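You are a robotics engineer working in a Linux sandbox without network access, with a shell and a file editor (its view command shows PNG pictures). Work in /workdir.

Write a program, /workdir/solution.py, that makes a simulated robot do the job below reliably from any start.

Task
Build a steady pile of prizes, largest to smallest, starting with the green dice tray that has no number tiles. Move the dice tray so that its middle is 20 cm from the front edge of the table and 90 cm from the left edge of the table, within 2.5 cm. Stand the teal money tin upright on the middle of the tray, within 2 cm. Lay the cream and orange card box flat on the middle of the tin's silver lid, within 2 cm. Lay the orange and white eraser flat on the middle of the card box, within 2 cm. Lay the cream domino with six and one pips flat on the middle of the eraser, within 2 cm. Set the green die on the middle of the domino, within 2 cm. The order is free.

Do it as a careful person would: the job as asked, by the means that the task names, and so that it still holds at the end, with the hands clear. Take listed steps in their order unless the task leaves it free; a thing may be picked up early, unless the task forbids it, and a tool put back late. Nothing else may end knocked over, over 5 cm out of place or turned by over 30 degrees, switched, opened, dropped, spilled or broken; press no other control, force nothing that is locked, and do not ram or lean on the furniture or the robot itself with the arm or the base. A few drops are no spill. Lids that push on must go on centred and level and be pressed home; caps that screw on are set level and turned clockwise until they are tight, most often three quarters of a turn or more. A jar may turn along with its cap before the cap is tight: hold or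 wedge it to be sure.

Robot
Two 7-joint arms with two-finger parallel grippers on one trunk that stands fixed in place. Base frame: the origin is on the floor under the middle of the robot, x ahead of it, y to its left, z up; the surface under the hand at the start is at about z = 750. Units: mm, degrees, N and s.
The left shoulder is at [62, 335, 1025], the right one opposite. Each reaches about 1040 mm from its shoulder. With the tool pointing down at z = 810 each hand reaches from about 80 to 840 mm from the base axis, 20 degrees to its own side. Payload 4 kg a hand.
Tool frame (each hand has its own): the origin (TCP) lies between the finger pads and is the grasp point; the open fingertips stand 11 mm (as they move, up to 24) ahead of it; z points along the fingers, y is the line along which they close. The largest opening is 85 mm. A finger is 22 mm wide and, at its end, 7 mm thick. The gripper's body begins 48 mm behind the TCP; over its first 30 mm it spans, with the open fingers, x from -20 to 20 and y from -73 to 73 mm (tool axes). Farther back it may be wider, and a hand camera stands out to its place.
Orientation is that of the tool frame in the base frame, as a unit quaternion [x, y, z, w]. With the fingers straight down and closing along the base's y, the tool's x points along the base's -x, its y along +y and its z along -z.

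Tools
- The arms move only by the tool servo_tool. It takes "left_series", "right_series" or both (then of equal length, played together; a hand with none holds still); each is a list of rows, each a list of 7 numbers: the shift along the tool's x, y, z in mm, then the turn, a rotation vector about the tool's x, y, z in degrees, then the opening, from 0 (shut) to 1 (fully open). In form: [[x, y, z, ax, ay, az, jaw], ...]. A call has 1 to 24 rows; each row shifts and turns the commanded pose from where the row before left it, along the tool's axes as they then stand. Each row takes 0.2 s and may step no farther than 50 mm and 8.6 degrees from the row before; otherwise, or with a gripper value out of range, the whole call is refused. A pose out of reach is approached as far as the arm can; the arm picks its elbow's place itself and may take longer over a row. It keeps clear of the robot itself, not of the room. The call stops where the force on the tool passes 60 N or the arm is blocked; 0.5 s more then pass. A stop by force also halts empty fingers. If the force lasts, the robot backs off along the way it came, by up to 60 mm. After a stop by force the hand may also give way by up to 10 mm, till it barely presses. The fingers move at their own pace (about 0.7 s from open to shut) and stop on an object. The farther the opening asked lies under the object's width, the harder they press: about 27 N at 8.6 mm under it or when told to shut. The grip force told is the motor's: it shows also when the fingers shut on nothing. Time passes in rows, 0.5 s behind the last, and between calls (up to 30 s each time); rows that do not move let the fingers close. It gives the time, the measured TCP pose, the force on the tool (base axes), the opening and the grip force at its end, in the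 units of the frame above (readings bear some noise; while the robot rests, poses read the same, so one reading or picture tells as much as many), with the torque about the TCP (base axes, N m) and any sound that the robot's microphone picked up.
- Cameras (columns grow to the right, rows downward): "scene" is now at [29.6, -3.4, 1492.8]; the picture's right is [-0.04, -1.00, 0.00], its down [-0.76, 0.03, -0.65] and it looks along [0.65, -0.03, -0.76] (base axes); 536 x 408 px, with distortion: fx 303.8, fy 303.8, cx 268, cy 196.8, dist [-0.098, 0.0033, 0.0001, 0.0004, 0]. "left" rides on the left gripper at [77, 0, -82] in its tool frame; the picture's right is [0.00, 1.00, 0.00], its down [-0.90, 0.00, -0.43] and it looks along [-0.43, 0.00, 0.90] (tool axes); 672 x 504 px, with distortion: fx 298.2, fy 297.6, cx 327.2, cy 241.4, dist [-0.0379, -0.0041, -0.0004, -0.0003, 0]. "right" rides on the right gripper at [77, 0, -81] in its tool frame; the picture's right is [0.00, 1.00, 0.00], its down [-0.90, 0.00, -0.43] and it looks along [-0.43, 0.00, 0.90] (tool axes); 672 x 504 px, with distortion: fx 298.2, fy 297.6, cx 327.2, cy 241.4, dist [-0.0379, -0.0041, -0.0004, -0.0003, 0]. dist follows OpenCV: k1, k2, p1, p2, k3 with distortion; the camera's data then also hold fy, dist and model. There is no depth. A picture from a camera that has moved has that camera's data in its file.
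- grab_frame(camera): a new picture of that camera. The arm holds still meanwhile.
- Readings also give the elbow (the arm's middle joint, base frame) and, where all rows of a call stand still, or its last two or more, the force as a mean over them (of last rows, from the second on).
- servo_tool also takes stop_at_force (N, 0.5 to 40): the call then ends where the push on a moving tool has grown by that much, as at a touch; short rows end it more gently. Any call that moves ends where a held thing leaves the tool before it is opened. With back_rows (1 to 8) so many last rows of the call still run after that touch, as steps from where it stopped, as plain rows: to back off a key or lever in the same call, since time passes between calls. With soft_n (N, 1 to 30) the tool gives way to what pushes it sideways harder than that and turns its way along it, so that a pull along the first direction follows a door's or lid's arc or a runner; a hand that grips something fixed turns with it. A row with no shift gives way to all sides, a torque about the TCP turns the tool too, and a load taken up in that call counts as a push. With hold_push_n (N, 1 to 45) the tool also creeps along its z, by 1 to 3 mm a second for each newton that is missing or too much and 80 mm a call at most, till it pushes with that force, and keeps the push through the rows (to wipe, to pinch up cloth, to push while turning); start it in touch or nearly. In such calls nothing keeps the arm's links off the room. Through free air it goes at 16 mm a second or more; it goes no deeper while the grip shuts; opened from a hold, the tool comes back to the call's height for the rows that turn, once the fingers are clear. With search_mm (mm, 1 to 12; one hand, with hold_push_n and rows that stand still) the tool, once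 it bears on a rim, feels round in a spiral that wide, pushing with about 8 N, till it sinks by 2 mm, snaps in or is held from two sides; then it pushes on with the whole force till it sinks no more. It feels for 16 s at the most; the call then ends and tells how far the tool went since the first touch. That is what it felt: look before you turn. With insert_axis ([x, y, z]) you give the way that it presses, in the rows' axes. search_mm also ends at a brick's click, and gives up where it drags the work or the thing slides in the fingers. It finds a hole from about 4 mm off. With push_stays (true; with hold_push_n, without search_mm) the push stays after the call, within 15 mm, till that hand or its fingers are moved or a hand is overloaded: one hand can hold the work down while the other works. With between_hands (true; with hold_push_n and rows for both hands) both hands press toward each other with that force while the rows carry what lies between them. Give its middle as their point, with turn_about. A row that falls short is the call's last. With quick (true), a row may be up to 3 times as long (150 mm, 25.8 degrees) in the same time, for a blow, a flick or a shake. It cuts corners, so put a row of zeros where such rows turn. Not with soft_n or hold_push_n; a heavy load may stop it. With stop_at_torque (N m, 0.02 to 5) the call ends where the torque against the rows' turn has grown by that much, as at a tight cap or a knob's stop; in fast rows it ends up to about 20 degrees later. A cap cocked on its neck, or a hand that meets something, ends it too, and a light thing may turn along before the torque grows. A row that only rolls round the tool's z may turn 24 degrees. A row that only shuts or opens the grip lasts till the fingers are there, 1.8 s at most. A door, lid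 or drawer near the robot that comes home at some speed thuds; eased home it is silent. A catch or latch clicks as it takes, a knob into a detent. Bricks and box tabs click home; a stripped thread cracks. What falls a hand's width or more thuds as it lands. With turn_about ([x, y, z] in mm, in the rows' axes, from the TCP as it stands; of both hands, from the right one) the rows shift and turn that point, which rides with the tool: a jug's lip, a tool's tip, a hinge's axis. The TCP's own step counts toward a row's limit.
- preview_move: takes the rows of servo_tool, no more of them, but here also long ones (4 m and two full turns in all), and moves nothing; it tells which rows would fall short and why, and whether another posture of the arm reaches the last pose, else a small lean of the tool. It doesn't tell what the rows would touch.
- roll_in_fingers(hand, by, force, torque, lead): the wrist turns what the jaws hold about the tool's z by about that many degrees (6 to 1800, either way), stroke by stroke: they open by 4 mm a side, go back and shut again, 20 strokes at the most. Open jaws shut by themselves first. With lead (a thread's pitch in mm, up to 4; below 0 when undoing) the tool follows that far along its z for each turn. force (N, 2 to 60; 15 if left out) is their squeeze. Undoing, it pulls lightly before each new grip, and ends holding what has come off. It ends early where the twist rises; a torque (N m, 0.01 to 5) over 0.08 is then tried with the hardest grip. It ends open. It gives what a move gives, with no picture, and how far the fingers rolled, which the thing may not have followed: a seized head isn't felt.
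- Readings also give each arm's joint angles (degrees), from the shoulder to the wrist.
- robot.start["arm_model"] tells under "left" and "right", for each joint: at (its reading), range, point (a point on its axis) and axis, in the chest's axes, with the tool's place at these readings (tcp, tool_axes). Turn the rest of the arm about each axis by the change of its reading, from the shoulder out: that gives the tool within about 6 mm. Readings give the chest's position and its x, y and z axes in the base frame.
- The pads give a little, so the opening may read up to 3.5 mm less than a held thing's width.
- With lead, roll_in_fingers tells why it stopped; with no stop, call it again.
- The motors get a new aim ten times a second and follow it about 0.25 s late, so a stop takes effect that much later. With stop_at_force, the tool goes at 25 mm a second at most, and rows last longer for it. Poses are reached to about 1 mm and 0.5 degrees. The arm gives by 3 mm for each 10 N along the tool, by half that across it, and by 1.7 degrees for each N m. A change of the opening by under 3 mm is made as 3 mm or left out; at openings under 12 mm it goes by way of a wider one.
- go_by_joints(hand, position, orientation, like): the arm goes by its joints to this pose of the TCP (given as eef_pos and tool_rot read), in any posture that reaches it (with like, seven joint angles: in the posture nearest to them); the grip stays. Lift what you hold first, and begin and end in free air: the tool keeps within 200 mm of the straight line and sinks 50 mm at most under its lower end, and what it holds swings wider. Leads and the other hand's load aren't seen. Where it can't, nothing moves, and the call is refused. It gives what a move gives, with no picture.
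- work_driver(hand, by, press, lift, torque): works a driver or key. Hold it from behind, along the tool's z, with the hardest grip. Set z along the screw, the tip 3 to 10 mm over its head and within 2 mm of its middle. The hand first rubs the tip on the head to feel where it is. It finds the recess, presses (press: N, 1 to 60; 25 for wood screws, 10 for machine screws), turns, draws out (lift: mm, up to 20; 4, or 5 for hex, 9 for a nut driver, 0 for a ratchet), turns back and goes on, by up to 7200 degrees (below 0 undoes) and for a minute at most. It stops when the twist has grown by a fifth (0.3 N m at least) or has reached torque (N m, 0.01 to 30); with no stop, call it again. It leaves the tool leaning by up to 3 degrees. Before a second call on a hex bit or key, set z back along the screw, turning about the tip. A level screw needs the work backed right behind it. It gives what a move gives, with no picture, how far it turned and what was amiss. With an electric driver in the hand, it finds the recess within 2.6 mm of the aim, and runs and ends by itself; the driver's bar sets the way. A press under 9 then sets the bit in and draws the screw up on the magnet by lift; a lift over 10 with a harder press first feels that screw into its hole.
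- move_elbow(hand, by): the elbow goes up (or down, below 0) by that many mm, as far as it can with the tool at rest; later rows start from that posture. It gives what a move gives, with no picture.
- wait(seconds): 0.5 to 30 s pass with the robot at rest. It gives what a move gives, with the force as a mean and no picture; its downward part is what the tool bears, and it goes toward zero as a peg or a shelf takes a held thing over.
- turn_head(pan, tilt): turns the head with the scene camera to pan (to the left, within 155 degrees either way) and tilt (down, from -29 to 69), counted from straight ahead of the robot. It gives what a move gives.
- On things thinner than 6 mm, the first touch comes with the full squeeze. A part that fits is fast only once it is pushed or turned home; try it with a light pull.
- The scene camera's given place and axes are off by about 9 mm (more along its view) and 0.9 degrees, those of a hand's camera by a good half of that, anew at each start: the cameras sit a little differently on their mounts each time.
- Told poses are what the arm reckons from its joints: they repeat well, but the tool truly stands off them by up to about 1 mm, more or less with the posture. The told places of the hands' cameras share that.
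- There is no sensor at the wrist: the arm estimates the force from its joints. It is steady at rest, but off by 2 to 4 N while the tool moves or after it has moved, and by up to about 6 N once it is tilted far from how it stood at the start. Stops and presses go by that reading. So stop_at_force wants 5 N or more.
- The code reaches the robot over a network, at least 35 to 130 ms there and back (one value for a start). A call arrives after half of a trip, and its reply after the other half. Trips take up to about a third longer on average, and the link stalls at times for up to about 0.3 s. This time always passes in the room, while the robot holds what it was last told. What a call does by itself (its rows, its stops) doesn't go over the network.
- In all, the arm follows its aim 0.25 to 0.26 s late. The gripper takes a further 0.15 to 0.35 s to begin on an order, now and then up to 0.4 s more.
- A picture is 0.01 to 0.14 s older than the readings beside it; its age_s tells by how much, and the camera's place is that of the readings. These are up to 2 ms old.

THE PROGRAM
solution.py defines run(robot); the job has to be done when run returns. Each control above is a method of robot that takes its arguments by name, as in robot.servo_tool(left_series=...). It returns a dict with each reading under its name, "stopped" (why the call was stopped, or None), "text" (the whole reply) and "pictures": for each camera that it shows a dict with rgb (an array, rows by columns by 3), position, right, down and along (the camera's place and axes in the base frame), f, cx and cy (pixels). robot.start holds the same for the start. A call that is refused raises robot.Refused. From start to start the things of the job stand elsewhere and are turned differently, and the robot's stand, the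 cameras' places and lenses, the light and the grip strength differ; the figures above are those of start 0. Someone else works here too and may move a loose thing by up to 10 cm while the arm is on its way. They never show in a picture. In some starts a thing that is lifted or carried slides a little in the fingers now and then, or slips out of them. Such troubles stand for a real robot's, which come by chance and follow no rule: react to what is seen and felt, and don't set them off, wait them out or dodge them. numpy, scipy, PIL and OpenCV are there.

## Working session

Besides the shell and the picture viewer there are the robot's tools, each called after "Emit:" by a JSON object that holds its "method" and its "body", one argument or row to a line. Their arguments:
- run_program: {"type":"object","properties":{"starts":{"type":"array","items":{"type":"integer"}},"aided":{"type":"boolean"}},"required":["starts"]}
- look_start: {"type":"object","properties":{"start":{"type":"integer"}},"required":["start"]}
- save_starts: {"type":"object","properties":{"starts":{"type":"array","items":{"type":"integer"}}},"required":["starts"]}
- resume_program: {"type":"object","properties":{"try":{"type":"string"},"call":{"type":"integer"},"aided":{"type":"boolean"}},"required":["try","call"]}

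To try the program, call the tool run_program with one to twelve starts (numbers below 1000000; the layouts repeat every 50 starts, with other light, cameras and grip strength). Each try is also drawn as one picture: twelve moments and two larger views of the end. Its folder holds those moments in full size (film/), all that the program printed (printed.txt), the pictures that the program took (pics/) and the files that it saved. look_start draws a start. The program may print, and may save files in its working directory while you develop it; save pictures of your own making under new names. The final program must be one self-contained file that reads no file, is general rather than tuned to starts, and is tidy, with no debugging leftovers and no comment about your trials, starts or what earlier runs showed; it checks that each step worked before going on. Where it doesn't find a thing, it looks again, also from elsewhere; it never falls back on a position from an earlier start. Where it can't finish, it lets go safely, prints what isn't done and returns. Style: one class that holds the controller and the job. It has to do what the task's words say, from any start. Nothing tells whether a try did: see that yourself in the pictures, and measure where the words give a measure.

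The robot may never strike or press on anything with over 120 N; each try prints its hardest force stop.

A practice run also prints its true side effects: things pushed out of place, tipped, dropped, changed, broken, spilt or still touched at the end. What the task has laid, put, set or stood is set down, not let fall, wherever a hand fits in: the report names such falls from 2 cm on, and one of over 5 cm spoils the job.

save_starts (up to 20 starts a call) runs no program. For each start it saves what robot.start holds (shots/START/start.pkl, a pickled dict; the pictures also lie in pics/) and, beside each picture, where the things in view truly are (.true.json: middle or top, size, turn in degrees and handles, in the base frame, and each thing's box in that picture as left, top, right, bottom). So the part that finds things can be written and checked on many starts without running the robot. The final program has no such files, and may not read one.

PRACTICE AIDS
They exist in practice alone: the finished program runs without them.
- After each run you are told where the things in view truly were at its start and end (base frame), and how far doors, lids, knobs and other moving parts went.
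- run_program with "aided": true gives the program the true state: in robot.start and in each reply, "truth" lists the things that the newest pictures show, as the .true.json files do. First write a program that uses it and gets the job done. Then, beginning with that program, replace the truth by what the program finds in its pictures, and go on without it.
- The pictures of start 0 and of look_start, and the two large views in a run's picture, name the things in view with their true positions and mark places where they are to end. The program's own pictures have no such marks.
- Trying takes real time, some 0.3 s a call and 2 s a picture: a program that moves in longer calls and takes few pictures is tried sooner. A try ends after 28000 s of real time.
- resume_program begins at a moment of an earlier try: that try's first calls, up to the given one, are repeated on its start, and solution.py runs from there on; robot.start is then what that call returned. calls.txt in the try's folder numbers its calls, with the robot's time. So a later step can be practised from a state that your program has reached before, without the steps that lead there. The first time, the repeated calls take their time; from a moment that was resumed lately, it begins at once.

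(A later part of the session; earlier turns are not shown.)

Emit:
{"method": "run_program", "body": {
  "starts": [3,9,16,17,14,20,22,23],
  "aided": true
}}

```text
start 3: the program ran to its end; ended at 400 s after 230 calls; force stops 0; side effects: none; picture: runs/010_start3/film.png
truly, at the start (base frame, mm): dice tray middle [520.0, 284.0, 769.0], turned -90.0 degrees; table front top [515.0, -50.0, 750.0], turned -90.0 degrees; money tin middle [589.0, -352.0, 793.0], turned -90.0 degrees; dice tray top [520.0, 284.0, 756.0], turned -92.0 degrees; card box middle [724.0, -252.0, 760.0], turned -90.0 degrees; money tin lid middle [589.0, -352.0, 835.0], turned -90.0 degrees; eraser middle [852.0, -208.0, 756.0], turned -90.0 degrees; domino middle [946.0, 171.0, 754.0], turned -90.0 degrees; green die middle [895.0, -163.0, 758.0], turned 0.0 degrees; card box tongue middle [673.0, -252.0, 769.0], turned to -7.1 degrees (shut 0.0, open 95.0); card box flap middle [672.0, -252.0, 758.0], turned to 38.8 degrees (shut 0.0, open 90.0); card box left tab middle [678.0, -224.0, 760.0], turned to 80.0 degrees (shut 90.0, open 95.0); folded card leaf middle [851.0, 103.0, 764.0], turned to 0.6 degrees (shut -50.0, open 120.0); black sketch pen middle [859.0, 131.0, 755.0], turned 77.0 degrees; pen cap middle [850.0, 74.0, 756.0], turned 77.0 degrees
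truly, at the end (base frame, mm): dice tray middle [567.0, -48.0, 769.0], turned -90.0 degrees; table front top [515.0, -50.0, 750.0], turned -90.0 degrees; money tin middle [567.0, -46.0, 799.0], turned -90.0 degrees; dice tray top [567.0, -48.0, 756.0], turned -92.0 degrees; card box middle [567.0, -44.0, 857.0], turned -89.0 degrees; money tin lid middle [567.0, -46.0, 841.0], turned -90.0 degrees; eraser middle [562.0, -52.0, 872.0], turned -83.0 degrees; domino middle [566.0, -43.0, 882.0], turned -88.0 degrees; green die middle [568.0, -43.0, 894.0], turned 1.0 degrees; dice tower middle [580.0, -710.0, 865.0], turned -90.0 degrees
truly, parts that move: card box tongue turns from 0 (shut) to 95 (open) degrees: -7.1 at the start, -7.1 to -6.2 on the way, -6.2 at the end; card box flap turns from 0 (shut) to 90 (open) degrees: 38.8 at the start, 38.8 to 39.6 on the way, 39.6 at the end; card box left tab turns from 90 (shut) to 95 (open) degrees: 80 at the start, 80 to 80 on the way, 80 at the end; folded card leaf turns from -50 (shut) to 120 (open) degrees: 0.6 at the start, 0.6 to 0.6 on the way, 0.6 at the end; dice cage turns from 0 (shut) to 180 (open) degrees: 0 at the start, 0 to 0 on the way, 0 at the end; number nine tile turns from 0 (shut) to 118 (open) degrees: -0 at the start, -0 to -0 on the way, -0 at the end; number eight tile turns from 0 (shut) to 118 (open) degrees: -0 at the start, -0 to -0 on the way, -0 at the end; dice drawer slides from 0 (shut) to 300 (open) mm: 0 at the start, 0 to 0 on the way, 0 at the end
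The pile is built.
pickfail domino

start 9: the program ran to its end; ended at 469 s after 272 calls; force stops 0; side effects: none; picture: runs/010_start9/film.png
truly, at the start (base frame, mm): dice tray middle [500.0, 83.0, 769.0], turned -90.0 degrees; table front top [515.0, 0.0, 750.0], turned -90.0 degrees; money tin middle [555.0, -252.0, 793.0], turned -90.0 degrees; dice tray top [500.0, 83.0, 756.0], turned -92.0 degrees; card box middle [841.0, -204.0, 760.0], turned -90.0 degrees; money tin lid middle [555.0, -252.0, 835.0], turned -90.0 degrees; eraser middle [951.0, 143.0, 756.0], turned -90.0 degrees; domino middle [720.0, 393.0, 754.0], turned -90.0 degrees; green die middle [842.0, -329.0, 758.0], turned -145.0 degrees; card box tongue middle [790.0, -204.0, 769.0], turned to -7.1 degrees (shut 0.0, open 95.0); card box flap middle [789.0, -204.0, 758.0], turned to 38.8 degrees (shut 0.0, open 90.0)
truly, at the end (base frame, mm): dice tray middle [566.0, 2.0, 769.0], turned -90.0 degrees; table front top [515.0, 0.0, 750.0], turned -90.0 degrees; money tin middle [565.0, 3.0, 799.0], turned -90.0 degrees; dice tray top [566.0, 2.0, 756.0], turned -92.0 degrees; card box middle [566.0, 4.0, 857.0], turned -91.0 degrees; money tin lid middle [565.0, 3.0, 841.0], turned -90.0 degrees; eraser middle [566.0, 8.0, 872.0], turned -90.0 degrees; domino middle [567.0, 10.0, 882.0], turned -90.0 degrees; green die middle [566.0, 9.0, 894.0], turned -180.0 degrees; dice tower middle [580.0, -660.0, 865.0], turned -90.0 degrees
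truly, parts that move: card box tongue turns from 0 (shut) to 95 (open) degrees: -7.1 at the start, -7.1 to -6.2 on the way, -6.2 at the end; card box flap turns from 0 (shut) to 90 (open) degrees: 38.8 at the start, 38.8 to 39.2 on the way, 39.2 at the end; dice cage turns from 0 (shut) to 180 (open) degrees: 0 at the start, 0 to 0 on the way, 0 at the end; paper drawer slides from 0 (shut) to 300 (open) mm: 0 at the start, 0 to 0 on the way, 0 at the end; folded card leaf turns from -50 (shut) to 120 (open) degrees: 0.6 at the start, 0.6 to 0.6 on the way, 0.6 at the end; number nine tile turns from 0 (shut) to 118 (open) degrees: -0 at the start, -0 to -0 on the way, -0 at the end; number eight tile turns from 0 (shut) to 118 (open) degrees: -0 at the start, -0 to -0 on the way, -0 at the end; dice drawer slides from 0 (shut) to 300 (open) mm: 0 at the start, 0 to 0 on the way, 0 at the end
The pile is built.
miss money tin v18; miss domino v34; miss domino v35; miss domino v36; miss domino v49

start 16: the program ran to its end; ended at 577 s after 381 calls; force stops 0; side effects: none; picture: runs/010_start16/film.png
truly, at the start (base frame, mm): dice tray middle [541.0, 231.0, 769.0], turned -90.0 degrees; table front top [465.0, 50.0, 750.0], turned -90.0 degrees; money tin middle [418.0, -332.0, 793.0], turned -90.0 degrees; dice tray top [541.0, 231.0, 756.0], turned -92.0 degrees; card box middle [873.0, -254.0, 760.0], turned -90.0 degrees; money tin lid middle [418.0, -332.0, 835.0], turned -90.0 degrees; eraser middle [945.0, 154.0, 756.0], turned -90.0 degrees; domino middle [721.0, 154.0, 754.0], turned -90.0 degrees; green die middle [656.0, -172.0, 758.0], turned -141.0 degrees; folded card leaf middle [801.0, 203.0, 764.0], turned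 to 0.6 degrees (shut -50.0, open 120.0); pen cap middle [800.0, 174.0, 756.0], turned 77.0 degrees; card box tongue middle [822.0, -254.0, 769.0], turned to -7.1 degrees (shut 0.0, open 95.0); card box flap middle [821.0, -254.0, 758.0], turned to 38.8 degrees (shut 0.0, open 90.0); black sketch pen middle [809.0, 231.0, 755.0], turned 77.0 degrees; folded card middle [808.0, 201.0, 750.0], turned -104.0 degrees; card box left tab middle [827.0, -226.0, 760.0], turned to 80.0 degrees (shut 90.0, open 95.0)
truly, at the end (base frame, mm): dice tray middle [516.0, 51.0, 769.0], turned -90.0 degrees; table front top [465.0, 50.0, 750.0], turned -90.0 degrees; money tin middle [516.0, 52.0, 799.0], turned -90.0 degrees; dice tray top [516.0, 51.0, 756.0], turned -92.0 degrees; card box middle [516.0, 50.0, 857.0], turned -89.0 degrees; money tin lid middle [516.0, 52.0, 841.0], turned -90.0 degrees; eraser middle [519.0, 49.0, 872.0], turned -89.0 degrees; domino middle [519.0, 49.0, 882.0], turned -89.0 degrees; green die middle [512.0, 48.0, 894.0], turned -179.0 degrees; dice tower middle [530.0, -610.0, 865.0], turned -90.0 degrees; score pad middle [450.0, -762.0, 754.0], turned -93.0 degrees
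truly, parts that move: folded card leaf turns from -50 (shut) to 120 (open) degrees: 0.6 at the start, 0.6 to 0.6 on the way, 0.6 at the end; card box tongue turns from 0 (shut) to 95 (open) degrees: -7.1 at the start, -7.1 to 15.4 on the way, 14.9 at the end; card box flap turns from 0 (shut) to 90 (open) degrees: 38.8 at the start, 38.8 to 77.4 on the way, 40.6 at the end; card box left tab turns from 90 (shut) to 95 (open) degrees: 80 at the start, 80 to 80 on the way, 80 at the end; dice cage turns from 0 (shut) to 180 (open) degrees: 0 at the start, 0 to 0 on the way, 0 at the end; number nine tile turns from 0 (shut) to 118 (open) degrees: -0 at the start, -0 to -0 on the way, -0 at the end; number eight tile turns from 0 (shut) to 118 (open) degrees: -0 at the start, -0 to -0 on the way, -0 at the end; number seven tile turns from 0 (shut) to 118 (open) degrees: -0 at the start, -0 to -0 on the way, -0 at the end
Stopped: the green die could not be set in its place. Not piled up: green die.
miss money tin v18; STOP stopped in row 8 (right hand): the held thing left; transferfail card box; STOP refused: it found no way there; nothing moved; left hand out of:row 4 (row 4: the ar; off green die; off green die; pickfail green die; pickfail green die; pickfail green die; pickfail green die; pickfail green die; pickfail green die

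start 17: the program ran to its end; ended at 372 s after 214 calls; force stops 0; side effects: none; picture: runs/010_start17/film.png
truly, at the start (base frame, mm): dice tray middle [474.0, 218.0, 769.0], turned -90.0 degrees; table front top [515.0, 50.0, 750.0], turned -90.0 degrees; money tin middle [607.0, -188.0, 793.0], turned -90.0 degrees; dice tray top [474.0, 218.0, 756.0], turned -92.0 degrees; card box middle [907.0, -253.0, 760.0], turned -90.0 degrees; money tin lid middle [607.0, -188.0, 835.0], turned -90.0 degrees; eraser middle [842.0, -139.0, 756.0], turned -90.0 degrees; domino middle [692.0, 296.0, 754.0], turned -90.0 degrees; dice tower middle [580.0, -610.0, 865.0], turned -90.0 degrees; card box tongue middle [856.0, -253.0, 769.0], turned to -7.1 degrees (shut 0.0, open 95.0); paper drawer middle [578.0, -500.0, 643.0], slid to 0.0 (shut 0.0, open 300.0); card box flap middle [855.0, -253.0, 758.0], turned to 38.8 degrees (shut 0.0, open 90.0); folded card leaf middle [851.0, 203.0, 764.0], turned to 0.6 degrees (shut -50.0, open 120.0); pen cap middle [850.0, 174.0, 756.0], turned 77.0 degrees; folded card middle [858.0, 201.0, 750.0], turned -104.0 degrees; blue die middle [861.0, 77.0, 759.0], turned -83.0 degrees
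truly, at the end (base frame, mm): dice tray middle [569.0, 49.0, 769.0], turned -90.0 degrees; table front top [515.0, 50.0, 750.0], turned -90.0 degrees; money tin middle [567.0, 51.0, 799.0], turned -90.0 degrees; dice tray top [569.0, 49.0, 756.0], turned -92.0 degrees; card box middle [568.0, 49.0, 857.0], turned -90.0 degrees; money tin lid middle [567.0, 51.0, 841.0], turned -90.0 degrees; eraser middle [568.0, 47.0, 872.0], turned -90.0 degrees; domino middle [569.0, 47.0, 882.0], turned -90.0 degrees; green die middle [568.0, 47.0, 894.0], turned 179.0 degrees; dice tower middle [580.0, -610.0, 865.0], turned -90.0 degrees
truly, parts that move: card box tongue turns from 0 (shut) to 95 (open) degrees: -7.1 at the start, -7.1 to -6.2 on the way, -6.2 at the end; paper drawer slides from 0 (shut) to 300 (open) mm: 0 at the start, 0 to 0 on the way, 0 at the end; card box flap turns from 0 (shut) to 90 (open) degrees: 38.8 at the start, 38.8 to 39.3 on the way, 39.3 at the end; folded card leaf turns from -50 (shut) to 120 (open) degrees: 0.6 at the start, 0.6 to 0.6 on the way, 0.6 at the end; dice cage turns from 0 (shut) to 180 (open) degrees: 0 at the start, 0 to 0 on the way, 0 at the end; number nine tile turns from 0 (shut) to 118 (open) degrees: -0 at the start, -0 to -0 on the way, -0 at the end; dice drawer slides from 0 (shut) to 300 (open) mm: 0 at the start, 0 to 0 on the way, 0 at the end; card box left tab turns from 90 (shut) to 95 (open) degrees: 80 at the start, 80 to 80 on the way, 80 at the end
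The pile is built.
miss money tin v18

start 14: the program ran to its end; ended at 370 s after 211 calls; force stops 0; side effects: none; picture: runs/010_start14/film.png
truly, at the start (base frame, mm): dice tray middle [468.0, 222.0, 769.0], turned -90.0 degrees; table front top [365.0, 50.0, 750.0], turned -90.0 degrees; money tin middle [273.0, -186.0, 793.0], turned -90.0 degrees; dice tray top [468.0, 222.0, 756.0], turned -92.0 degrees; card box middle [714.0, -417.0, 760.0], turned -90.0 degrees; money tin lid middle [273.0, -186.0, 835.0], turned -90.0 degrees; eraser middle [606.0, 94.0, 756.0], turned -90.0 degrees; domino middle [752.0, 392.0, 754.0], turned -90.0 degrees; green die middle [769.0, -55.0, 758.0], turned 165.0 degrees; card box left tab middle [668.0, -389.0, 760.0], turned to 80.0 degrees (shut 90.0, open 95.0); card box tongue middle [663.0, -417.0, 769.0], turned to -7.1 degrees (shut 0.0, open 95.0); folded card leaf middle [701.0, 203.0, 764.0], turned to 0.6 degrees (shut -50.0, open 120.0); pen cap middle [700.0, 174.0, 756.0], turned 77.0 degrees; folded card middle [708.0, 201.0, 750.0], turned -104.0 degrees; black sketch pen middle [709.0, 231.0, 755.0], turned 77.0 degrees; blue die middle [712.0, 58.0, 759.0], turned -86.0 degrees
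truly, at the end (base frame, mm): dice tray middle [421.0, 48.0, 769.0], turned -90.0 degrees; table front top [365.0, 50.0, 750.0], turned -90.0 degrees; money tin middle [421.0, 47.0, 799.0], turned -90.0 degrees; dice tray top [421.0, 48.0, 756.0], turned -92.0 degrees; card box middle [419.0, 46.0, 857.0], turned -90.0 degrees; money tin lid middle [421.0, 47.0, 841.0], turned -90.0 degrees; eraser middle [417.0, 47.0, 872.0], turned -89.0 degrees; domino middle [417.0, 47.0, 882.0], turned -91.0 degrees; green die middle [414.0, 46.0, 894.0], turned 179.0 degrees; dice tower middle [430.0, -610.0, 865.0], turned -90.0 degrees; white die middle [535.0, 695.0, 758.0], turned -40.0 degrees; coin middle [485.0, -722.0, 751.0], turned -10.0 degrees; sand glass middle [550.0, -770.0, 812.0], turned -90.0 degrees; coin middle [460.0, -750.0, 751.0], turned -90.0 degrees; white die middle [500.0, 750.0, 758.0], turned -78.0 degrees; score pad middle [350.0, -762.0, 754.0], turned -93.0 degrees
truly, parts that move: card box left tab turns from 90 (shut) to 95 (open) degrees: 80 at the start, 80 to 80 on the way, 80 at the end; card box tongue turns from 0 (shut) to 95 (open) degrees: -7.1 at the start, -7.1 to -6.2 on the way, -6.2 at the end; folded card leaf turns from -50 (shut) to 120 (open) degrees: 0.6 at the start, 0.6 to 0.6 on the way, 0.6 at the end; dice cage turns from 0 (shut) to 180 (open) degrees: 0 at the start, 0 to 0 on the way, 0 at the end; card box flap turns from 0 (shut) to 90 (open) degrees: 38.8 at the start, 38.8 to 39.1 on the way, 39.1 at the end; number nine tile turns from 0 (shut) to 118 (open) degrees: -0 at the start, -0 to -0 on the way, -0 at the end; number eight tile turns from 0 (shut) to 118 (open) degrees: -0 at the start, -0 to -0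 on the way, -0 at the end; number seven tile turns from 0 (shut) to 118 (open) degrees: -0 at the start, -0 to -0 on the way, -0 at the end
The pile is built.

start 20: the program ran to its end; ended at 371 s after 210 calls; force stops 0; side effects: none; picture: runs/010_start20/film.png
truly, at the start (base frame, mm): dice tray middle [519.0, 235.0, 769.0], turned -90.0 degrees; table front top [465.0, 50.0, 750.0], turned -90.0 degrees; money tin middle [426.0, -202.0, 793.0], turned -90.0 degrees; dice tray top [519.0, 235.0, 756.0], turned -92.0 degrees; card box middle [871.0, -270.0, 760.0], turned -90.0 degrees; money tin lid middle [426.0, -202.0, 835.0], turned -90.0 degrees; eraser middle [723.0, 21.0, 756.0], turned -90.0 degrees; domino middle [677.0, 327.0, 754.0], turned -90.0 degrees; green die middle [733.0, -91.0, 758.0], turned -176.0 degrees; folded card leaf middle [801.0, 203.0, 764.0], turned to 0.6 degrees (shut -50.0, open 120.0); pen cap middle [800.0, 174.0, 756.0], turned 77.0 degrees; folded card middle [808.0, 201.0, 750.0], turned -104.0 degrees; black sketch pen middle [809.0, 231.0, 755.0], turned 77.0 degrees; blue die middle [811.0, 77.0, 759.0], turned -83.0 degrees; blue die middle [812.0, 58.0, 759.0], turned -86.0 degrees; card box tongue middle [820.0, -270.0, 769.0], turned to -7.1 degrees (shut 0.0, open 95.0)
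truly, at the end (base frame, mm): dice tray middle [518.0, 47.0, 769.0], turned -90.0 degrees; table front top [465.0, 50.0, 750.0], turned -90.0 degrees; money tin middle [519.0, 46.0, 799.0], turned -90.0 degrees; dice tray top [518.0, 47.0, 756.0], turned -92.0 degrees; card box middle [520.0, 46.0, 857.0], turned -91.0 degrees; money tin lid middle [519.0, 46.0, 841.0], turned -90.0 degrees; eraser middle [516.0, 46.0, 872.0], turned -90.0 degrees; domino middle [518.0, 47.0, 882.0], turned -90.0 degrees; green die middle [518.0, 47.0, 894.0], turned -180.0 degrees; dice tower middle [530.0, -610.0, 865.0], turned -90.0 degrees; score pad middle [450.0, -762.0, 754.0], turned -93.0 degrees
truly, parts that move: folded card leaf turns from -50 (shut) to 120 (open) degrees: 0.6 at the start, 0.6 to 0.6 on the way, 0.6 at the end; card box tongue turns from 0 (shut) to 95 (open) degrees: -7.1 at the start, -7.1 to -6.1 on the way, -6.1 at the end; card box left tab turns from 90 (shut) to 95 (open) degrees: 80 at the start, 80 to 80 on the way, 80 at the end; card box flap turns from 0 (shut) to 90 (open) degrees: 38.8 at the start, 38.8 to 39.2 on the way, 39.2 at the end; dice cage turns from 0 (shut) to 180 (open) degrees: 0 at the start, 0 to 0 on the way, 0 at the end; number nine tile turns from 0 (shut) to 118 (open) degrees: -0 at the start, -0 to -0 on the way, -0 at the end; number eight tile turns from 0 (shut) to 118 (open) degrees: -0 at the start, -0 to -0 on the way, -0 at the end; number seven tile turns from 0 (shut) to 118 (open) degrees: -0 at the start, -0 to -0 on the way, -0 at the end
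The pile is built.
miss money tin v18

start 22: the program ran to its end; ended at 646 s after 359 calls; force stops 0; side effects: none; picture: runs/010_start22/film.png
truly, at the start (base frame, mm): dice tray middle [490.0, 138.0, 769.0], turned -90.0 degrees; table front top [565.0, 0.0, 750.0], turned -90.0 degrees; money tin middle [618.0, -450.0, 793.0], turned -90.0 degrees; dice tray top [490.0, 138.0, 756.0], turned -92.0 degrees; card box middle [867.0, -307.0, 760.0], turned -90.0 degrees; money tin lid middle [618.0, -450.0, 835.0], turned -90.0 degrees; eraser middle [804.0, 100.0, 756.0], turned -90.0 degrees; domino middle [766.0, 177.0, 754.0], turned -90.0 degrees; green die middle [947.0, -65.0, 758.0], turned 170.0 degrees; card box tongue middle [816.0, -307.0, 769.0], turned to -7.1 degrees (shut 0.0, open 95.0); card box flap middle [815.0, -307.0, 758.0], turned to 38.8 degrees (shut 0.0, open 90.0); card box left tab middle [821.0, -279.0, 760.0], turned to 80.0 degrees (shut 90.0, open 95.0); dice tower middle [630.0, -660.0, 865.0], turned -90.0 degrees; paper drawer middle [628.0, -550.0, 643.0], slid to 0.0 (shut 0.0, open 300.0)
truly, at the end (base frame, mm): dice tray middle [615.0, 0.0, 769.0], turned -90.0 degrees; table front top [565.0, 0.0, 750.0], turned -90.0 degrees; money tin middle [615.0, 2.0, 799.0], turned -90.0 degrees; dice tray top [615.0, 0.0, 756.0], turned -92.0 degrees; card box middle [610.0, 1.0, 857.0], turned -89.0 degrees; money tin lid middle [615.0, 2.0, 841.0], turned -90.0 degrees; eraser middle [613.0, -1.0, 872.0], turned -90.0 degrees; domino middle [583.0, 2.0, 870.0], turned -91.0 degrees; green die middle [948.0, -68.0, 758.0], turned 170.0 degrees; dice tower middle [630.0, -660.0, 865.0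], turned -90.0 degrees
truly, parts that move: card box tongue turns from 0 (shut) to 95 (open) degrees: -7.1 at the start, -7.1 to -6 on the way, -6 at the end; card box flap turns from 0 (shut) to 90 (open) degrees: 38.8 at the start, 38.8 to 40.2 on the way, 40.2 at the end; card box left tab turns from 90 (shut) to 95 (open) degrees: 80 at the start, 80 to 80 on the way, 80 at the end; paper drawer slides from 0 (shut) to 300 (open) mm: 0 at the start, 0 to 0 on the way, 0 at the end; dice drawer slides from 0 (shut) to 300 (open) mm: 0 at the start, 0 to 0 on the way, 0 at the end; folded card leaf turns from -50 (shut) to 120 (open) degrees: 0.6 at the start, 0.6 to 0.6 on the way, 0.6 at the end; card box right tab turns from 90 (shut) to 95 (open) degrees: 80 at the start, 80 to 80 on the way, 80 at the end
Stopped: the green die could not be set in its place. Not piled up: green die.
miss money tin v18; pickfail eraser; pickfail green die; transferfail green die; transferfail green die; transferfail green die; right hand out o:row 5 (row 5: joint ; pickfail green die; left hand out of:row 4 (row 4: joint ; pickfail green die; STOP refused: it found no way there; nothing moved; right hand out o:row 4 (row 4: joint ; pickfail green die; STOP refused: it found no way there; nothing moved; right hand out o:row 11 (row 11: join; pickfail green die

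start 23: the program ran to its end; ended at 386 s after 211 calls; force stops 0; side effects: none; picture: runs/010_start23/film.png
truly, at the start (base frame, mm): dice tray middle [564.0, 297.0, 769.0], turned -90.0 degrees; table front top [465.0, 0.0, 750.0], turned -90.0 degrees; money tin middle [352.0, -301.0, 793.0], turned -90.0 degrees; dice tray top [564.0, 297.0, 756.0], turned -92.0 degrees; card box middle [594.0, -178.0, 760.0], turned -90.0 degrees; money tin lid middle [352.0, -301.0, 835.0], turned -90.0 degrees; eraser middle [741.0, 19.0, 756.0], turned -90.0 degrees; domino middle [872.0, 116.0, 754.0], turned -90.0 degrees; green die middle [730.0, -156.0, 758.0], turned 88.0 degrees; card box tongue middle [543.0, -178.0, 769.0], turned to -7.1 degrees (shut 0.0, open 95.0); card box flap middle [542.0, -178.0, 758.0], turned to 38.8 degrees (shut 0.0, open 90.0); card box left tab middle [548.0, -150.0, 760.0], turned to 80.0 degrees (shut 90.0, open 95.0); dice tower middle [530.0, -660.0, 865.0], turned -90.0 degrees; folded card leaf middle [801.0, 153.0, 764.0], turned to 0.6 degrees (shut -50.0, open 120.0); paper drawer middle [528.0, -550.0, 643.0], slid to 0.0 (shut 0.0, open 300.0); black sketch pen middle [809.0, 181.0, 755.0], turned 77.0 degrees
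truly, at the end (base frame, mm): dice tray middle [520.0, -2.0, 769.0], turned -90.0 degrees; table front top [465.0, 0.0, 750.0], turned -90.0 degrees; money tin middle [520.0, -3.0, 799.0], turned -90.0 degrees; dice tray top [520.0, -2.0, 756.0], turned -92.0 degrees; card box middle [522.0, -4.0, 857.0], turned -90.0 degrees; money tin lid middle [520.0, -3.0, 841.0], turned -90.0 degrees; eraser middle [520.0, -3.0, 872.0], turned -90.0 degrees; domino middle [521.0, -2.0, 882.0], turned -90.0 degrees; green die middle [518.0, -2.0, 894.0], turned 91.0 degrees; dice tower middle [530.0, -660.0, 865.0], turned -90.0 degrees; white die middle [635.0, 645.0, 758.0], turned -40.0 degrees
truly, parts that move: card box tongue turns from 0 (shut) to 95 (open) degrees: -7.1 at the start, -7.1 to -6.3 on the way, -6.3 at the end; card box flap turns from 0 (shut) to 90 (open) degrees: 38.8 at the start, 38.8 to 39.1 on the way, 39.1 at the end; card box left tab turns from 90 (shut) to 95 (open) degrees: 80 at the start, 80 to 80 on the way, 80 at the end; folded card leaf turns from -50 (shut) to 120 (open) degrees: 0.6 at the start, 0.6 to 0.6 on the way, 0.6 at the end; paper drawer slides from 0 (shut) to 300 (open) mm: 0 at the start, 0 to 0 on the way, 0 at the end; card box right tab turns from 90 (shut) to 95 (open) degrees: 80 at the start, 80 to 80 on the way, 80 at the end; dice cage turns from 0 (shut) to 180 (open) degrees: 0 at the start, 0 to 0 on the way, 0 at the end; number nine tile turns from 0 (shut) to 118 (open) degrees: -0 at the start, -0 to -0 on the way, -0 at the end
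The pile is built.
miss green die v38
```

```bash
cd /workdir; cat > lg.sh <<'E'
# usage: lg.sh run from-pattern to-pattern
sed -n "/$2/,/$3/p" runs/$1/log.txt | sed -e 's/cmd call //' -e 's/namespace//' -e 's/array//g' -e 's/  */ /g' -e 's/stopped in row/st/' -e 's/the force on the tool changed.*/touch/' | cut -c1-${4:-170}
E
sh lg.sh 010_start22 'grasp domino' 'transfer green die' ; echo; sh lg.sh 010_start3 'lies eraser' 'lies domino'
```

```text
grasp domino (grip=(0, 0, 0, 48, 2), yaw=0, tilt=10, gap=72, target=([614.8, 0.2, 878. , 0. ]), hand='left') 0.2
 left 1 [711. 177.8 959.2] F [0.1, -0.1, 1.3] gap 85.2 0.1 q [ 12 43 -5 61 9 62 -19] t 301.1 
 left 2 [702. 177.6 999.2] F [-1.2, 1.4, -0.6] gap 85.2 0.0 q [ 13 40 -6 58 9 67 -19] t 302.1 
 left 0 [737.9 177.1 999.8] F [0.0, 0.9, 0.6] gap 85.2 0.0 q [ 18 51 13 36 -8 84 -10] t 303.9 
 left 6 [763.3 176.2 833.2] F [-2.3, 1.4, 0.3] gap 85.2 0.0 q [17 61 11 47 -9 64 -8] t 305.8 
spot domino v 34 [764.7 176.8 750. 0. ] [(0.89, 750)] err [-1.3 -0.2 0. ] ([766.0, 177.0, 754.0], 0)
 left 1 [763.3 176.3 833.5] F [-2.2, 1.3, 0.2] gap 72.5 0.1 q [17 61 11 47 -9 64 -8] t 308.6 
 left 9 8 [763. 177.4 792.7] F [-0.4, 0.4, -0.5] gap 72.5 0.1 q [17 63 11 49 -9 59 -9] t 311.0 
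spot domino v 35 [764.7 176.3 750. 1. ] [(0.84, 750)] err [-1.3 -0.7 1. ] ([766.0, 177.0, 754.0], 0)
 left 8 8 [762.8 177.2 774.9] F [-1.2, 0.5, 0.7] gap 72.5 0.0 q [17 64 11 50 -9 57 -9] t 314.6 
spot domino v 36 [764.7 176.8 750. 1. ] [(0.78, 750)] err [-1.3 -0.2 1. ] ([766.0, 177.0, 754.0], 0)
 left 1 [763. 177.2 775.1] F [-1.1, 0.4, 0.8] gap 48.0 36.4 q [17 64 11 50 -9 57 -9] t 317.6 
pick domino True
 left 3 [763.2 176.4 793.4] F [-0.5, 0.2, -0.2] gap 48.0 36.0 q [ 18 63 12 49 -9 59 -10] t 318.8 
 left 17 [612.4 0.2 921.1] F [-0.7, 0.8, 0.8] gap 48.0 36.3 q [ 40 45 15 63 -6 64 -28] t 322.7 
 left 23 5 [613.1 -0.4 903. ] F [-0.8, 0.9, 1.6] gap 48.0 37.0 q [ 40 46 15 65 -7 61 -28] t 327.5 st 21 (left hand): touch
 left 1 [612.9 -0.4 902.7] F [-0.9, 0.9, 0.3] gap 72.0 0.1 q [ 40 46 15 65 -7 61 -28] t 328.7 
 left 7 [612.4 0.4 962.6] F [0.1, 1.9, -0.6] gap 71.5 0.0 q [ 40 44 15 59 -6 70 -28] t 330.6 
transfer domino True
 left 1 [612.3 0.2 962.6] F [0.3, 1.9, -0.6] gap 85.2 0.1 q [ 40 44 15 59 -6 70 -28] t 332.0 
 left 2 [607.2 0.4 999.8] F [-1.2, 1.5, 0.5] gap 85.2 0.1 q [ 40 42 15 55 -6 75 -29] t 333.0 
 left 0 [ 561.3 -0.4 1087.2] F [1.6, 0.9, -0.8] gap 85.2 0.0 q [ 35 32 -6 58 13 79 -41] t 334.8 
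spot domino v 37 [614.8 -0.3 878. 0. ] [(0.26, 750), (0.26, 756), (0.58, 846), (0.5, 866), (0.51, 878)] err [-1.2 0.7 0. ] ([616.0, -1.0, 882.0], 0)
lies domino True [ 0. -0.5 0. ]
cand green die [([944.7, -65.4, 750. , 75. ]), ([697. , 700.4, 750. , 15. ]), ([733.5, 644.8, 750. , 45. ])] 1.1
 left 0 [804.3 -1.5 999.3] F [-0.2, 2.2, 0.6] gap 85.2 0.1 q [25 51 5 46 -6 48 3] t 341.5 
 left 3 [837.3 -16.7 937.5] F [-0.9, 1.8, -0.2] gap 85.2 0.1 q [25 59 5 40 -6 46 3] t 342.7 
spot green die v 38 [944.2 -63.4 750. 76. ] [(0.71, 750)] err [-2.8 1.6 -4. ] ([947.0, -65.0, 758.0], 0)
grasp green die (grip=(0, 0, 90, 16, 2), yaw=270, tilt=65, gap=30, target=([614.8, -0.3, 886. , 90. ]), hand='left') 0.1
 left 1 [837. -16.5 937.3] F [-0.9, 1.7, -0.8] gap 85.2 0.1 q [25 59 5 40 -6 46 3] t 344.9 
 left 3 [ 803.5 -1.9 1000.3] F [-0.6, 2.3, -0.8] gap 85.2 0.2 q [26 50 5 47 -5 47 3] t 346.1 
 left 0 [706.7 -3.7 999.8] F [0.4, 0.6, 0.9] gap 85.2 0.1 q [ 47 37 17 102 -33 -22 13] t 350.4 
 left 10 [935.7 -61.2 839.9] F [0.7, 3.0, 0.8] gap 85.2 0.0 q [ 38 78 32 43 -43 0 8] t 353.1 
spot green die v 39 [944.2 -64.4 750. 80. ] [(0.79, 750)] err [-2.8 0.6 0. ] ([947.0, -65.0, 758.0], 0)
 left 1 [935.7 -61.1 839.8] F [0.7, 2.9, 0.4] gap 30.0 0.1 q [ 38 78 32 43 -43 0 8] t 355.7 
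 left 9 8 [935.3 -62.7 797.2] F [0.1, 1.9, 1.2] gap 30.0 0.1 q [ 44 88 56 38 -52 7 -9] t 358.2 
spot green die v 40 [943.2 -64.4 750. 80. ] [(0.77, 750)] err [-3.8 0.6 0. ] ([947.0, -65.0, 758.0], 0)
 left 11 8 [935.4 -63.3 779. ] F [-1.3, 1.2, 1.2] gap 30.0 0.1 q [ 44 90 57 37 -53 5 -10] t 362.2 
spot green die v 41 [943.2 -64.9 750. 82. ] [(0.76, 750)] err [-3.8 0.1 2. ] ([947.0, -65.0, 758.0], 0)
 left 1 [935.4 -63.2 778.8] F [-1.3, 1.1, 1.2] gap 30.0 0.2 q [ 44 90 57 37 -53 5 -10] t 364.2 
 left 7 [934.4 -62.6 832.9] F [0.0, 1.0, 0.2] gap 30.0 0.0 q [ 44 84 52 41 -50 7 -6] t 366.2 
pick green die False
 left 1 [934.1 -62.6 832.2] F [0.2, 0.3, 0.4] gap 85.2 0.0 q [ 44 84 52 41 -50 7 -6] t 368.0 
 left 10 [693.4 -20. 999.3] F [-2.1, 1.7, 0.8] gap 85.2 0.1 q [ 63 41 35 101 -40 -17 8] t 370.6 
 left 0 [ 802.7 -0.7 1000.1] F [0.5, 2.1, 0.8] gap 85.2 0.0 q [25 50 5 47 -6 48 3] t 374.6 
 left 3 [835.7 -15.7 937. ] F [-0.8, 2.4, 1.4] gap 85.2 0.0 q [25 59 5 40 -6 46 3] t 375.8 
spot green die v 42 [943.7 -63.4 750. 76. ] [(0.7, 750)] err [-3.3 1.6 -4. ] ([947.0, -65.0, 758.0], 0)
grasp green die (grip=(0, 0, 90, 16, 2), yaw=270, tilt=60, gap=30, target=([614.8, -0.3, 886. , 90. ]), hand='right') 0.1
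 left 3 [ 802.3 -1. 1000.4] F [0.5, 0.5, 0.2] gap 85.2 0.0 q [25 50 4 47 -5 48 3] t 378.5 
 left 0 [ 400.1 480.4 1100. ] F [0.0, 2.8, 1.1] gap 85.2 0.1 q [-56 3 -30 95 -4 74 28] t 383.0 
 right 1 [ 400.2 -479.8 1099.9] F [0.9, 0.4, 0.1] gap 85.2 0.2 q [-57 3 -30 95 -3 74 28] t 383.8 
 right 0 [741.1 -13.3 999.7] F [0.9, 2.3, -2.3] gap 85.2 0.0 q [ 56 47 26 76 55 35 -98] t 390.9 
 right 9 [934.6 -59.9 840. ] F [-0.1, 1.9, -0.5] gap 85.2 0.0 q [ 34 77 19 37 49 32 -85] t 393.5 
spot green die v 43 [945.2 -65.9 750. 80. ] [(0.81, 750)] err [-1.8 -0.9 0. ] ([947.0, -65.0, 758.0], 0)
 right 1 [934.4 -59.5 840.6] F [0.0, 2.2, -0.5] gap 30.4 0.1 q [ 34 77 19 37 49 32 -85] t 396.4 
 right 9 8 [934.8 -63.6 798.8] F [0.9, 2.8, -0.1] gap 30.4 0.1 q [ 34 79 24 42 51 23 -90] t 398.8 
spot green die v 44 [945.2 -66.4 750. 80. ] [(0.79, 750)] err [-1.8 -1.4 0. ] ([947.0, -65.0, 758.0], 0)
 right 11 8 [934.7 -65.4 773.9] F [2.2, 3.6, -0.6] gap 30.4 0.2 q [ 34 82 24 40 51 23 -92] t 402.9 
spot green die v 45 [945.2 -66.9 750. 83. ] [(0.78, 750)] err [-1.8 -1.9 3. ] ([947.0, -65.0, 758.0], 0)
 right 1 [934.7 -65.3 774.1] F [2.3, 3.6, -0.7] gap 16.1 35.0 q [ 34 82 24 40 51 23 -92] t 405.5 
pick green die True
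 right 6 [935.1 -64.3 817.8] F [1.7, 2.6, -0.9] gap 16.1 35.1 q [ 34 77 22 42 50 25 -87] t 407.3 
 right 20 [603.9 -1.5 926.2] F [1.2, 2.5, -0.4] gap 16.1 35.0 q [ 92 62 72 111 52 -10 -115] t 411.9 
 right 22 5 [604.3 0.9 901.7] F [0.7, 3.0, 4.1] gap 16.1 34.9 q [ 92 66 72 111 52 -12 -119] t 416.8 
 right 4 [604.8 0.9 926.6] F [1.6, 2.2, -2.3] gap 16.1 34.9 q [ 91 60 70 110 55 -8 -118] t 418.2 
 right 20 [935. -64.1 818.1] F [0.0, 2.7, -0.8] gap 16.1 35.0 q [ 33 77 21 42 54 25 -90] t 422.8 
 right 6 8 [935.3 -64.3 792.9] F [1.7, 1.3, -1.4] gap 16.1 35.2 q [ 34 80 22 41 54 24 -92] t 424.6 
 right 24 5 [935.7 -64.2 774.1] F [0.3, 2.7, 0.1] gap 16.1 35.1 q [ 34 82 24 40 54 23 -94] t 429.5 st 22 (right hand): touch
 right 1 5 [936. -64.4 774.1] F [0.3, 2.9, 1.9] gap 16.1 34.8 q [ 34 82 23 39 53 24 -92] t 430.3 
 right 1 [935.6 -64.1 773.7] F [1.5, 1.8, -0.6] gap 30.0 0.1 q [ 34 82 23 40 53 24 -93] t 431.5 
 right 7 [935.1 -64.4 833.4] F [1.4, 3.0, -2.5] gap 30.0 0.0 q [ 33 76 20 42 52 26 -87] t 433.5 
transfer green die False

lies eraser True [-0.7 0. 0. ]
cand domino [([945.1, 171.8, 750. , 0. ]), ([856.8, 101.4, 750. , 165. ]), ([ 851.1, -237.9, 750. , 180. ])] 9.7
 right 0 [ 399.9 -479.6 1099.9] F [1.5, -2.1, -0.4] gap 85.2 0.0 q [-52 2 -25 95 -4 74 28] t 262.6 
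 left 0 [815.7 195.9 999.6] F [0.2, 1.0, 1.3] gap 85.2 0.1 q [ 8 46 -5 53 4 51 -2] t 266.2 
 left 3 [842.9 190.5 938.7] F [-0.4, 0.7, 2.6] gap 85.2 0.1 q [ 8 53 -4 50 4 47 -1] t 267.3 
spot domino v 30 [944.6 171.3 750. 0. ] [(0.82, 750)] err [-1.4 0.3 0. ] ([946.0, 171.0, 754.0], 0)
grasp domino (grip=(0, 0, 0, 48, 2), yaw=0, tilt=45, gap=72, target=([564.5, -44.8, 878. , 0. ]), hand='left') 0.2
 left 1 [842.6 190.7 938.8] F [-0.1, 0.6, 2.8] gap 85.2 0.0 q [ 8 53 -4 50 4 47 -1] t 269.8 
 left 3 [ 814.8 195.7 1000.2] F [-0.4, 0.3, 1.0] gap 85.2 0.0 q [ 8 46 -5 53 4 51 -1] t 270.9 
 left 0 [ 806.5 172. 1000.2] F [1.0, 0.5, 0.6] gap 85.2 0.0 q [ 14 39 -5 75 36 26 -44] t 273.9 
 left 8 [938. 170.6 833.1] F [-0.7, 0.1, 1.6] gap 85.2 0.1 q [ 11 69 -7 46 36 25 -38] t 276.2 
spot domino v 31 [944.6 171.3 750. 0. ] [(0.86, 750)] err [-1.4 0.3 0. ] ([946.0, 171.0, 754.0], 0)
 left 1 [937.9 170.4 833.4] F [0.2, 0.2, 2.0] gap 72.5 0.0 q [ 11 69 -7 46 36 25 -39] t 278.8 
 left 9 8 [937.3 171.4 792.8] F [0.7, 0.7, 3.6] gap 72.5 0.0 q [ 12 72 -4 46 36 21 -41] t 281.2 
spot domino v 32 [1018.6 117.3 750. -3. ] [(0.84, 750)] err [-1.4 0.3 0. ] ([1020.0, 117.0, 754.0], 0)
 left 1 [937.3 171.4 793.1] F [0.7, 0.7, 3.6] gap 72.5 0.0 q [ 12 72 -4 46 36 21 -41] t 283.4 
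 left 7 [937.8 171.3 852.8] F [0.9, 0.8, 1.1] gap 72.5 0.0 q [ 11 67 -8 46 35 26 -37] t 285.4 
pick domino False
 left 1 [937.8 171.3 852.8] F [-0.2, 1.8, 2.0] gap 85.2 0.2 q [ 10 67 -9 45 35 27 -36] t 286.6 
 left 7 [823.2 172.1 999.5] F [0.9, 0.1, -0.4] gap 85.2 0.0 q [ 12 42 -8 72 37 27 -43] t 288.5 
 left 0 [837.1 159. 999.2] F [0.0, 1.5, 0.9] gap 85.2 0.0 q [ 6 45 -12 62 15 34 -9] t 291.0 
 left 4 [888.8 147.2 921.7] F [0.7, 0.2, 1.9] gap 85.2 0.0 q [ 8 57 -12 51 15 32 -7] t 293.1 
spot domino v 33 [1018.6 117.3 750. -3. ] [(0.83, 750)] err [-1.4 0.3 0. ] ([1020.0, 117.0, 754.0], 0)
grasp domino (grip=(0, 0, 0, 48, 2), yaw=0, tilt=65, gap=72, target=([564.5, -44.8, 878. , 0. ]), hand='left') 0.2
 left 1 [888.7 146.4 920.2] F [-0.2, 1.2, 0.9] gap 85.2 0.2 q [ 8 57 -11 51 15 32 -8] t 296.3 
 left 4 [ 836.5 158. 1000.6] F [0.1, 1.0, 1.5] gap 85.2 0.1 q [ 7 45 -12 61 14 34 -8] t 297.8 
 left 0 [ 759.1 131.2 1000.2] F [1.3, 1.1, 1.3] gap 85.2 0.1 q [ 32 36 12 102 -35 -24 18] t 301.5 
 left 11 [1006.9 117.6 828.6] F [-0.1, 0.8, 1.4] gap 85.2 0.1 q [ 26 82 38 38 -50 4 10] t 304.2 
spot domino v 34 [1018.1 116.8 750. -4. ] [(0.87, 750)] err [-1.9 -0.2 -1. ] ([1020.0, 117.0, 754.0], 0)
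 left 1 [1007.2 117.9 828.9] F [-0.5, 0.7, 1.5] gap 72.5 0.1 q [ 26 82 38 38 -50 4 10] t 307.1 
 left 8 8 [1006.6 118.2 788.6] F [0.0, 1.1, 1.9] gap 72.5 0.1 q [ 24 85 32 36 -49 0 12] t 309.3 
spot domino v 35 [1018.1 116.8 750. -4. ] [(0.83, 750)] err [-1.9 -0.2 -1. ] ([1020.0, 117.0, 754.0], 0)
 left 8 8 [1007.7 118.1 770.8] F [0.1, 0.8, 1.8] gap 72.5 0.0 q [ 25 88 36 34 -50 0 11] t 312.9 
spot domino v 36 [1018.1 116.8 750. -3. ] [(0.84, 750)] err [-1.9 -0.2 0. ] ([1020.0, 117.0, 754.0], 0)
 left 1 [1007.6 118. 770.8] F [0.1, 0.6, 1.8] gap 48.0 38.1 q [ 25 88 36 34 -50 0 11] t 315.7 
pick domino True
 left 5 [1006.6 117.3 806.2] F [0.3, -1.3, 0.3] gap 48.0 37.7 q [ 24 83 32 37 -48 0 12] t 317.3 
 left 14 [777.5 35.1 856.1] F [0.9, 0.9, 1.4] gap 48.0 37.9 q [ 41 58 14 91 -45 -33 14] t 320.6 
 left 14 [554.3 -46.1 917.4] F [1.1, 0.9, 0.8] gap 48.0 37.7 q [ 69 44 12 110 -77 -47 26] t 324.0 
 left 23 5 [554.2 -44.5 898.7] F [0.7, 1.0, 3.5] gap 48.0 37.5 q [ 68 46 12 110 -74 -47 22] t 328.2 st 18 (left hand): touch
 left 1 [554.2 -44.5 898.6] F [0.7, 1.1, 2.4] gap 71.5 0.0 q [ 68 46 12 110 -74 -47 22] t 329.6 
 left 7 [553.5 -44.1 958.2] F [1.0, 1.3, -0.2] gap 71.5 0.0 q [ 69 39 13 110 -81 -46 34] t 331.5 
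transfer domino True
 left 1 [553.5 -44.1 958.2] F [1.1, 1.3, -0.2] gap 85.2 0.0 q [ 69 39 13 110 -81 -46 34] t 332.7 
 left 3 [ 492.9 -43.5 1000. ] F [0.4, 1.4, 0.7] gap 85.2 0.1 q [ 75 31 10 113 -90 -52 40] t 333.8 
 left 0 [ 511.5 -44.9 1086.8] F [-0.2, 1.1, 0.4] gap 85.2 0.0 q [ 44 31 -2 59 12 80 -47] t 342.2 
spot domino v 37 [566. -43.3 878. 1. ] [(0.31, 750), (0.26, 756), (0.51, 846), (0.52, 866), (0.53, 878)] err [-1. 0.7 0. ] ([567.0, -44.0, 882.0], 0)
lies domino True [1.5 1.5 0. ]
```

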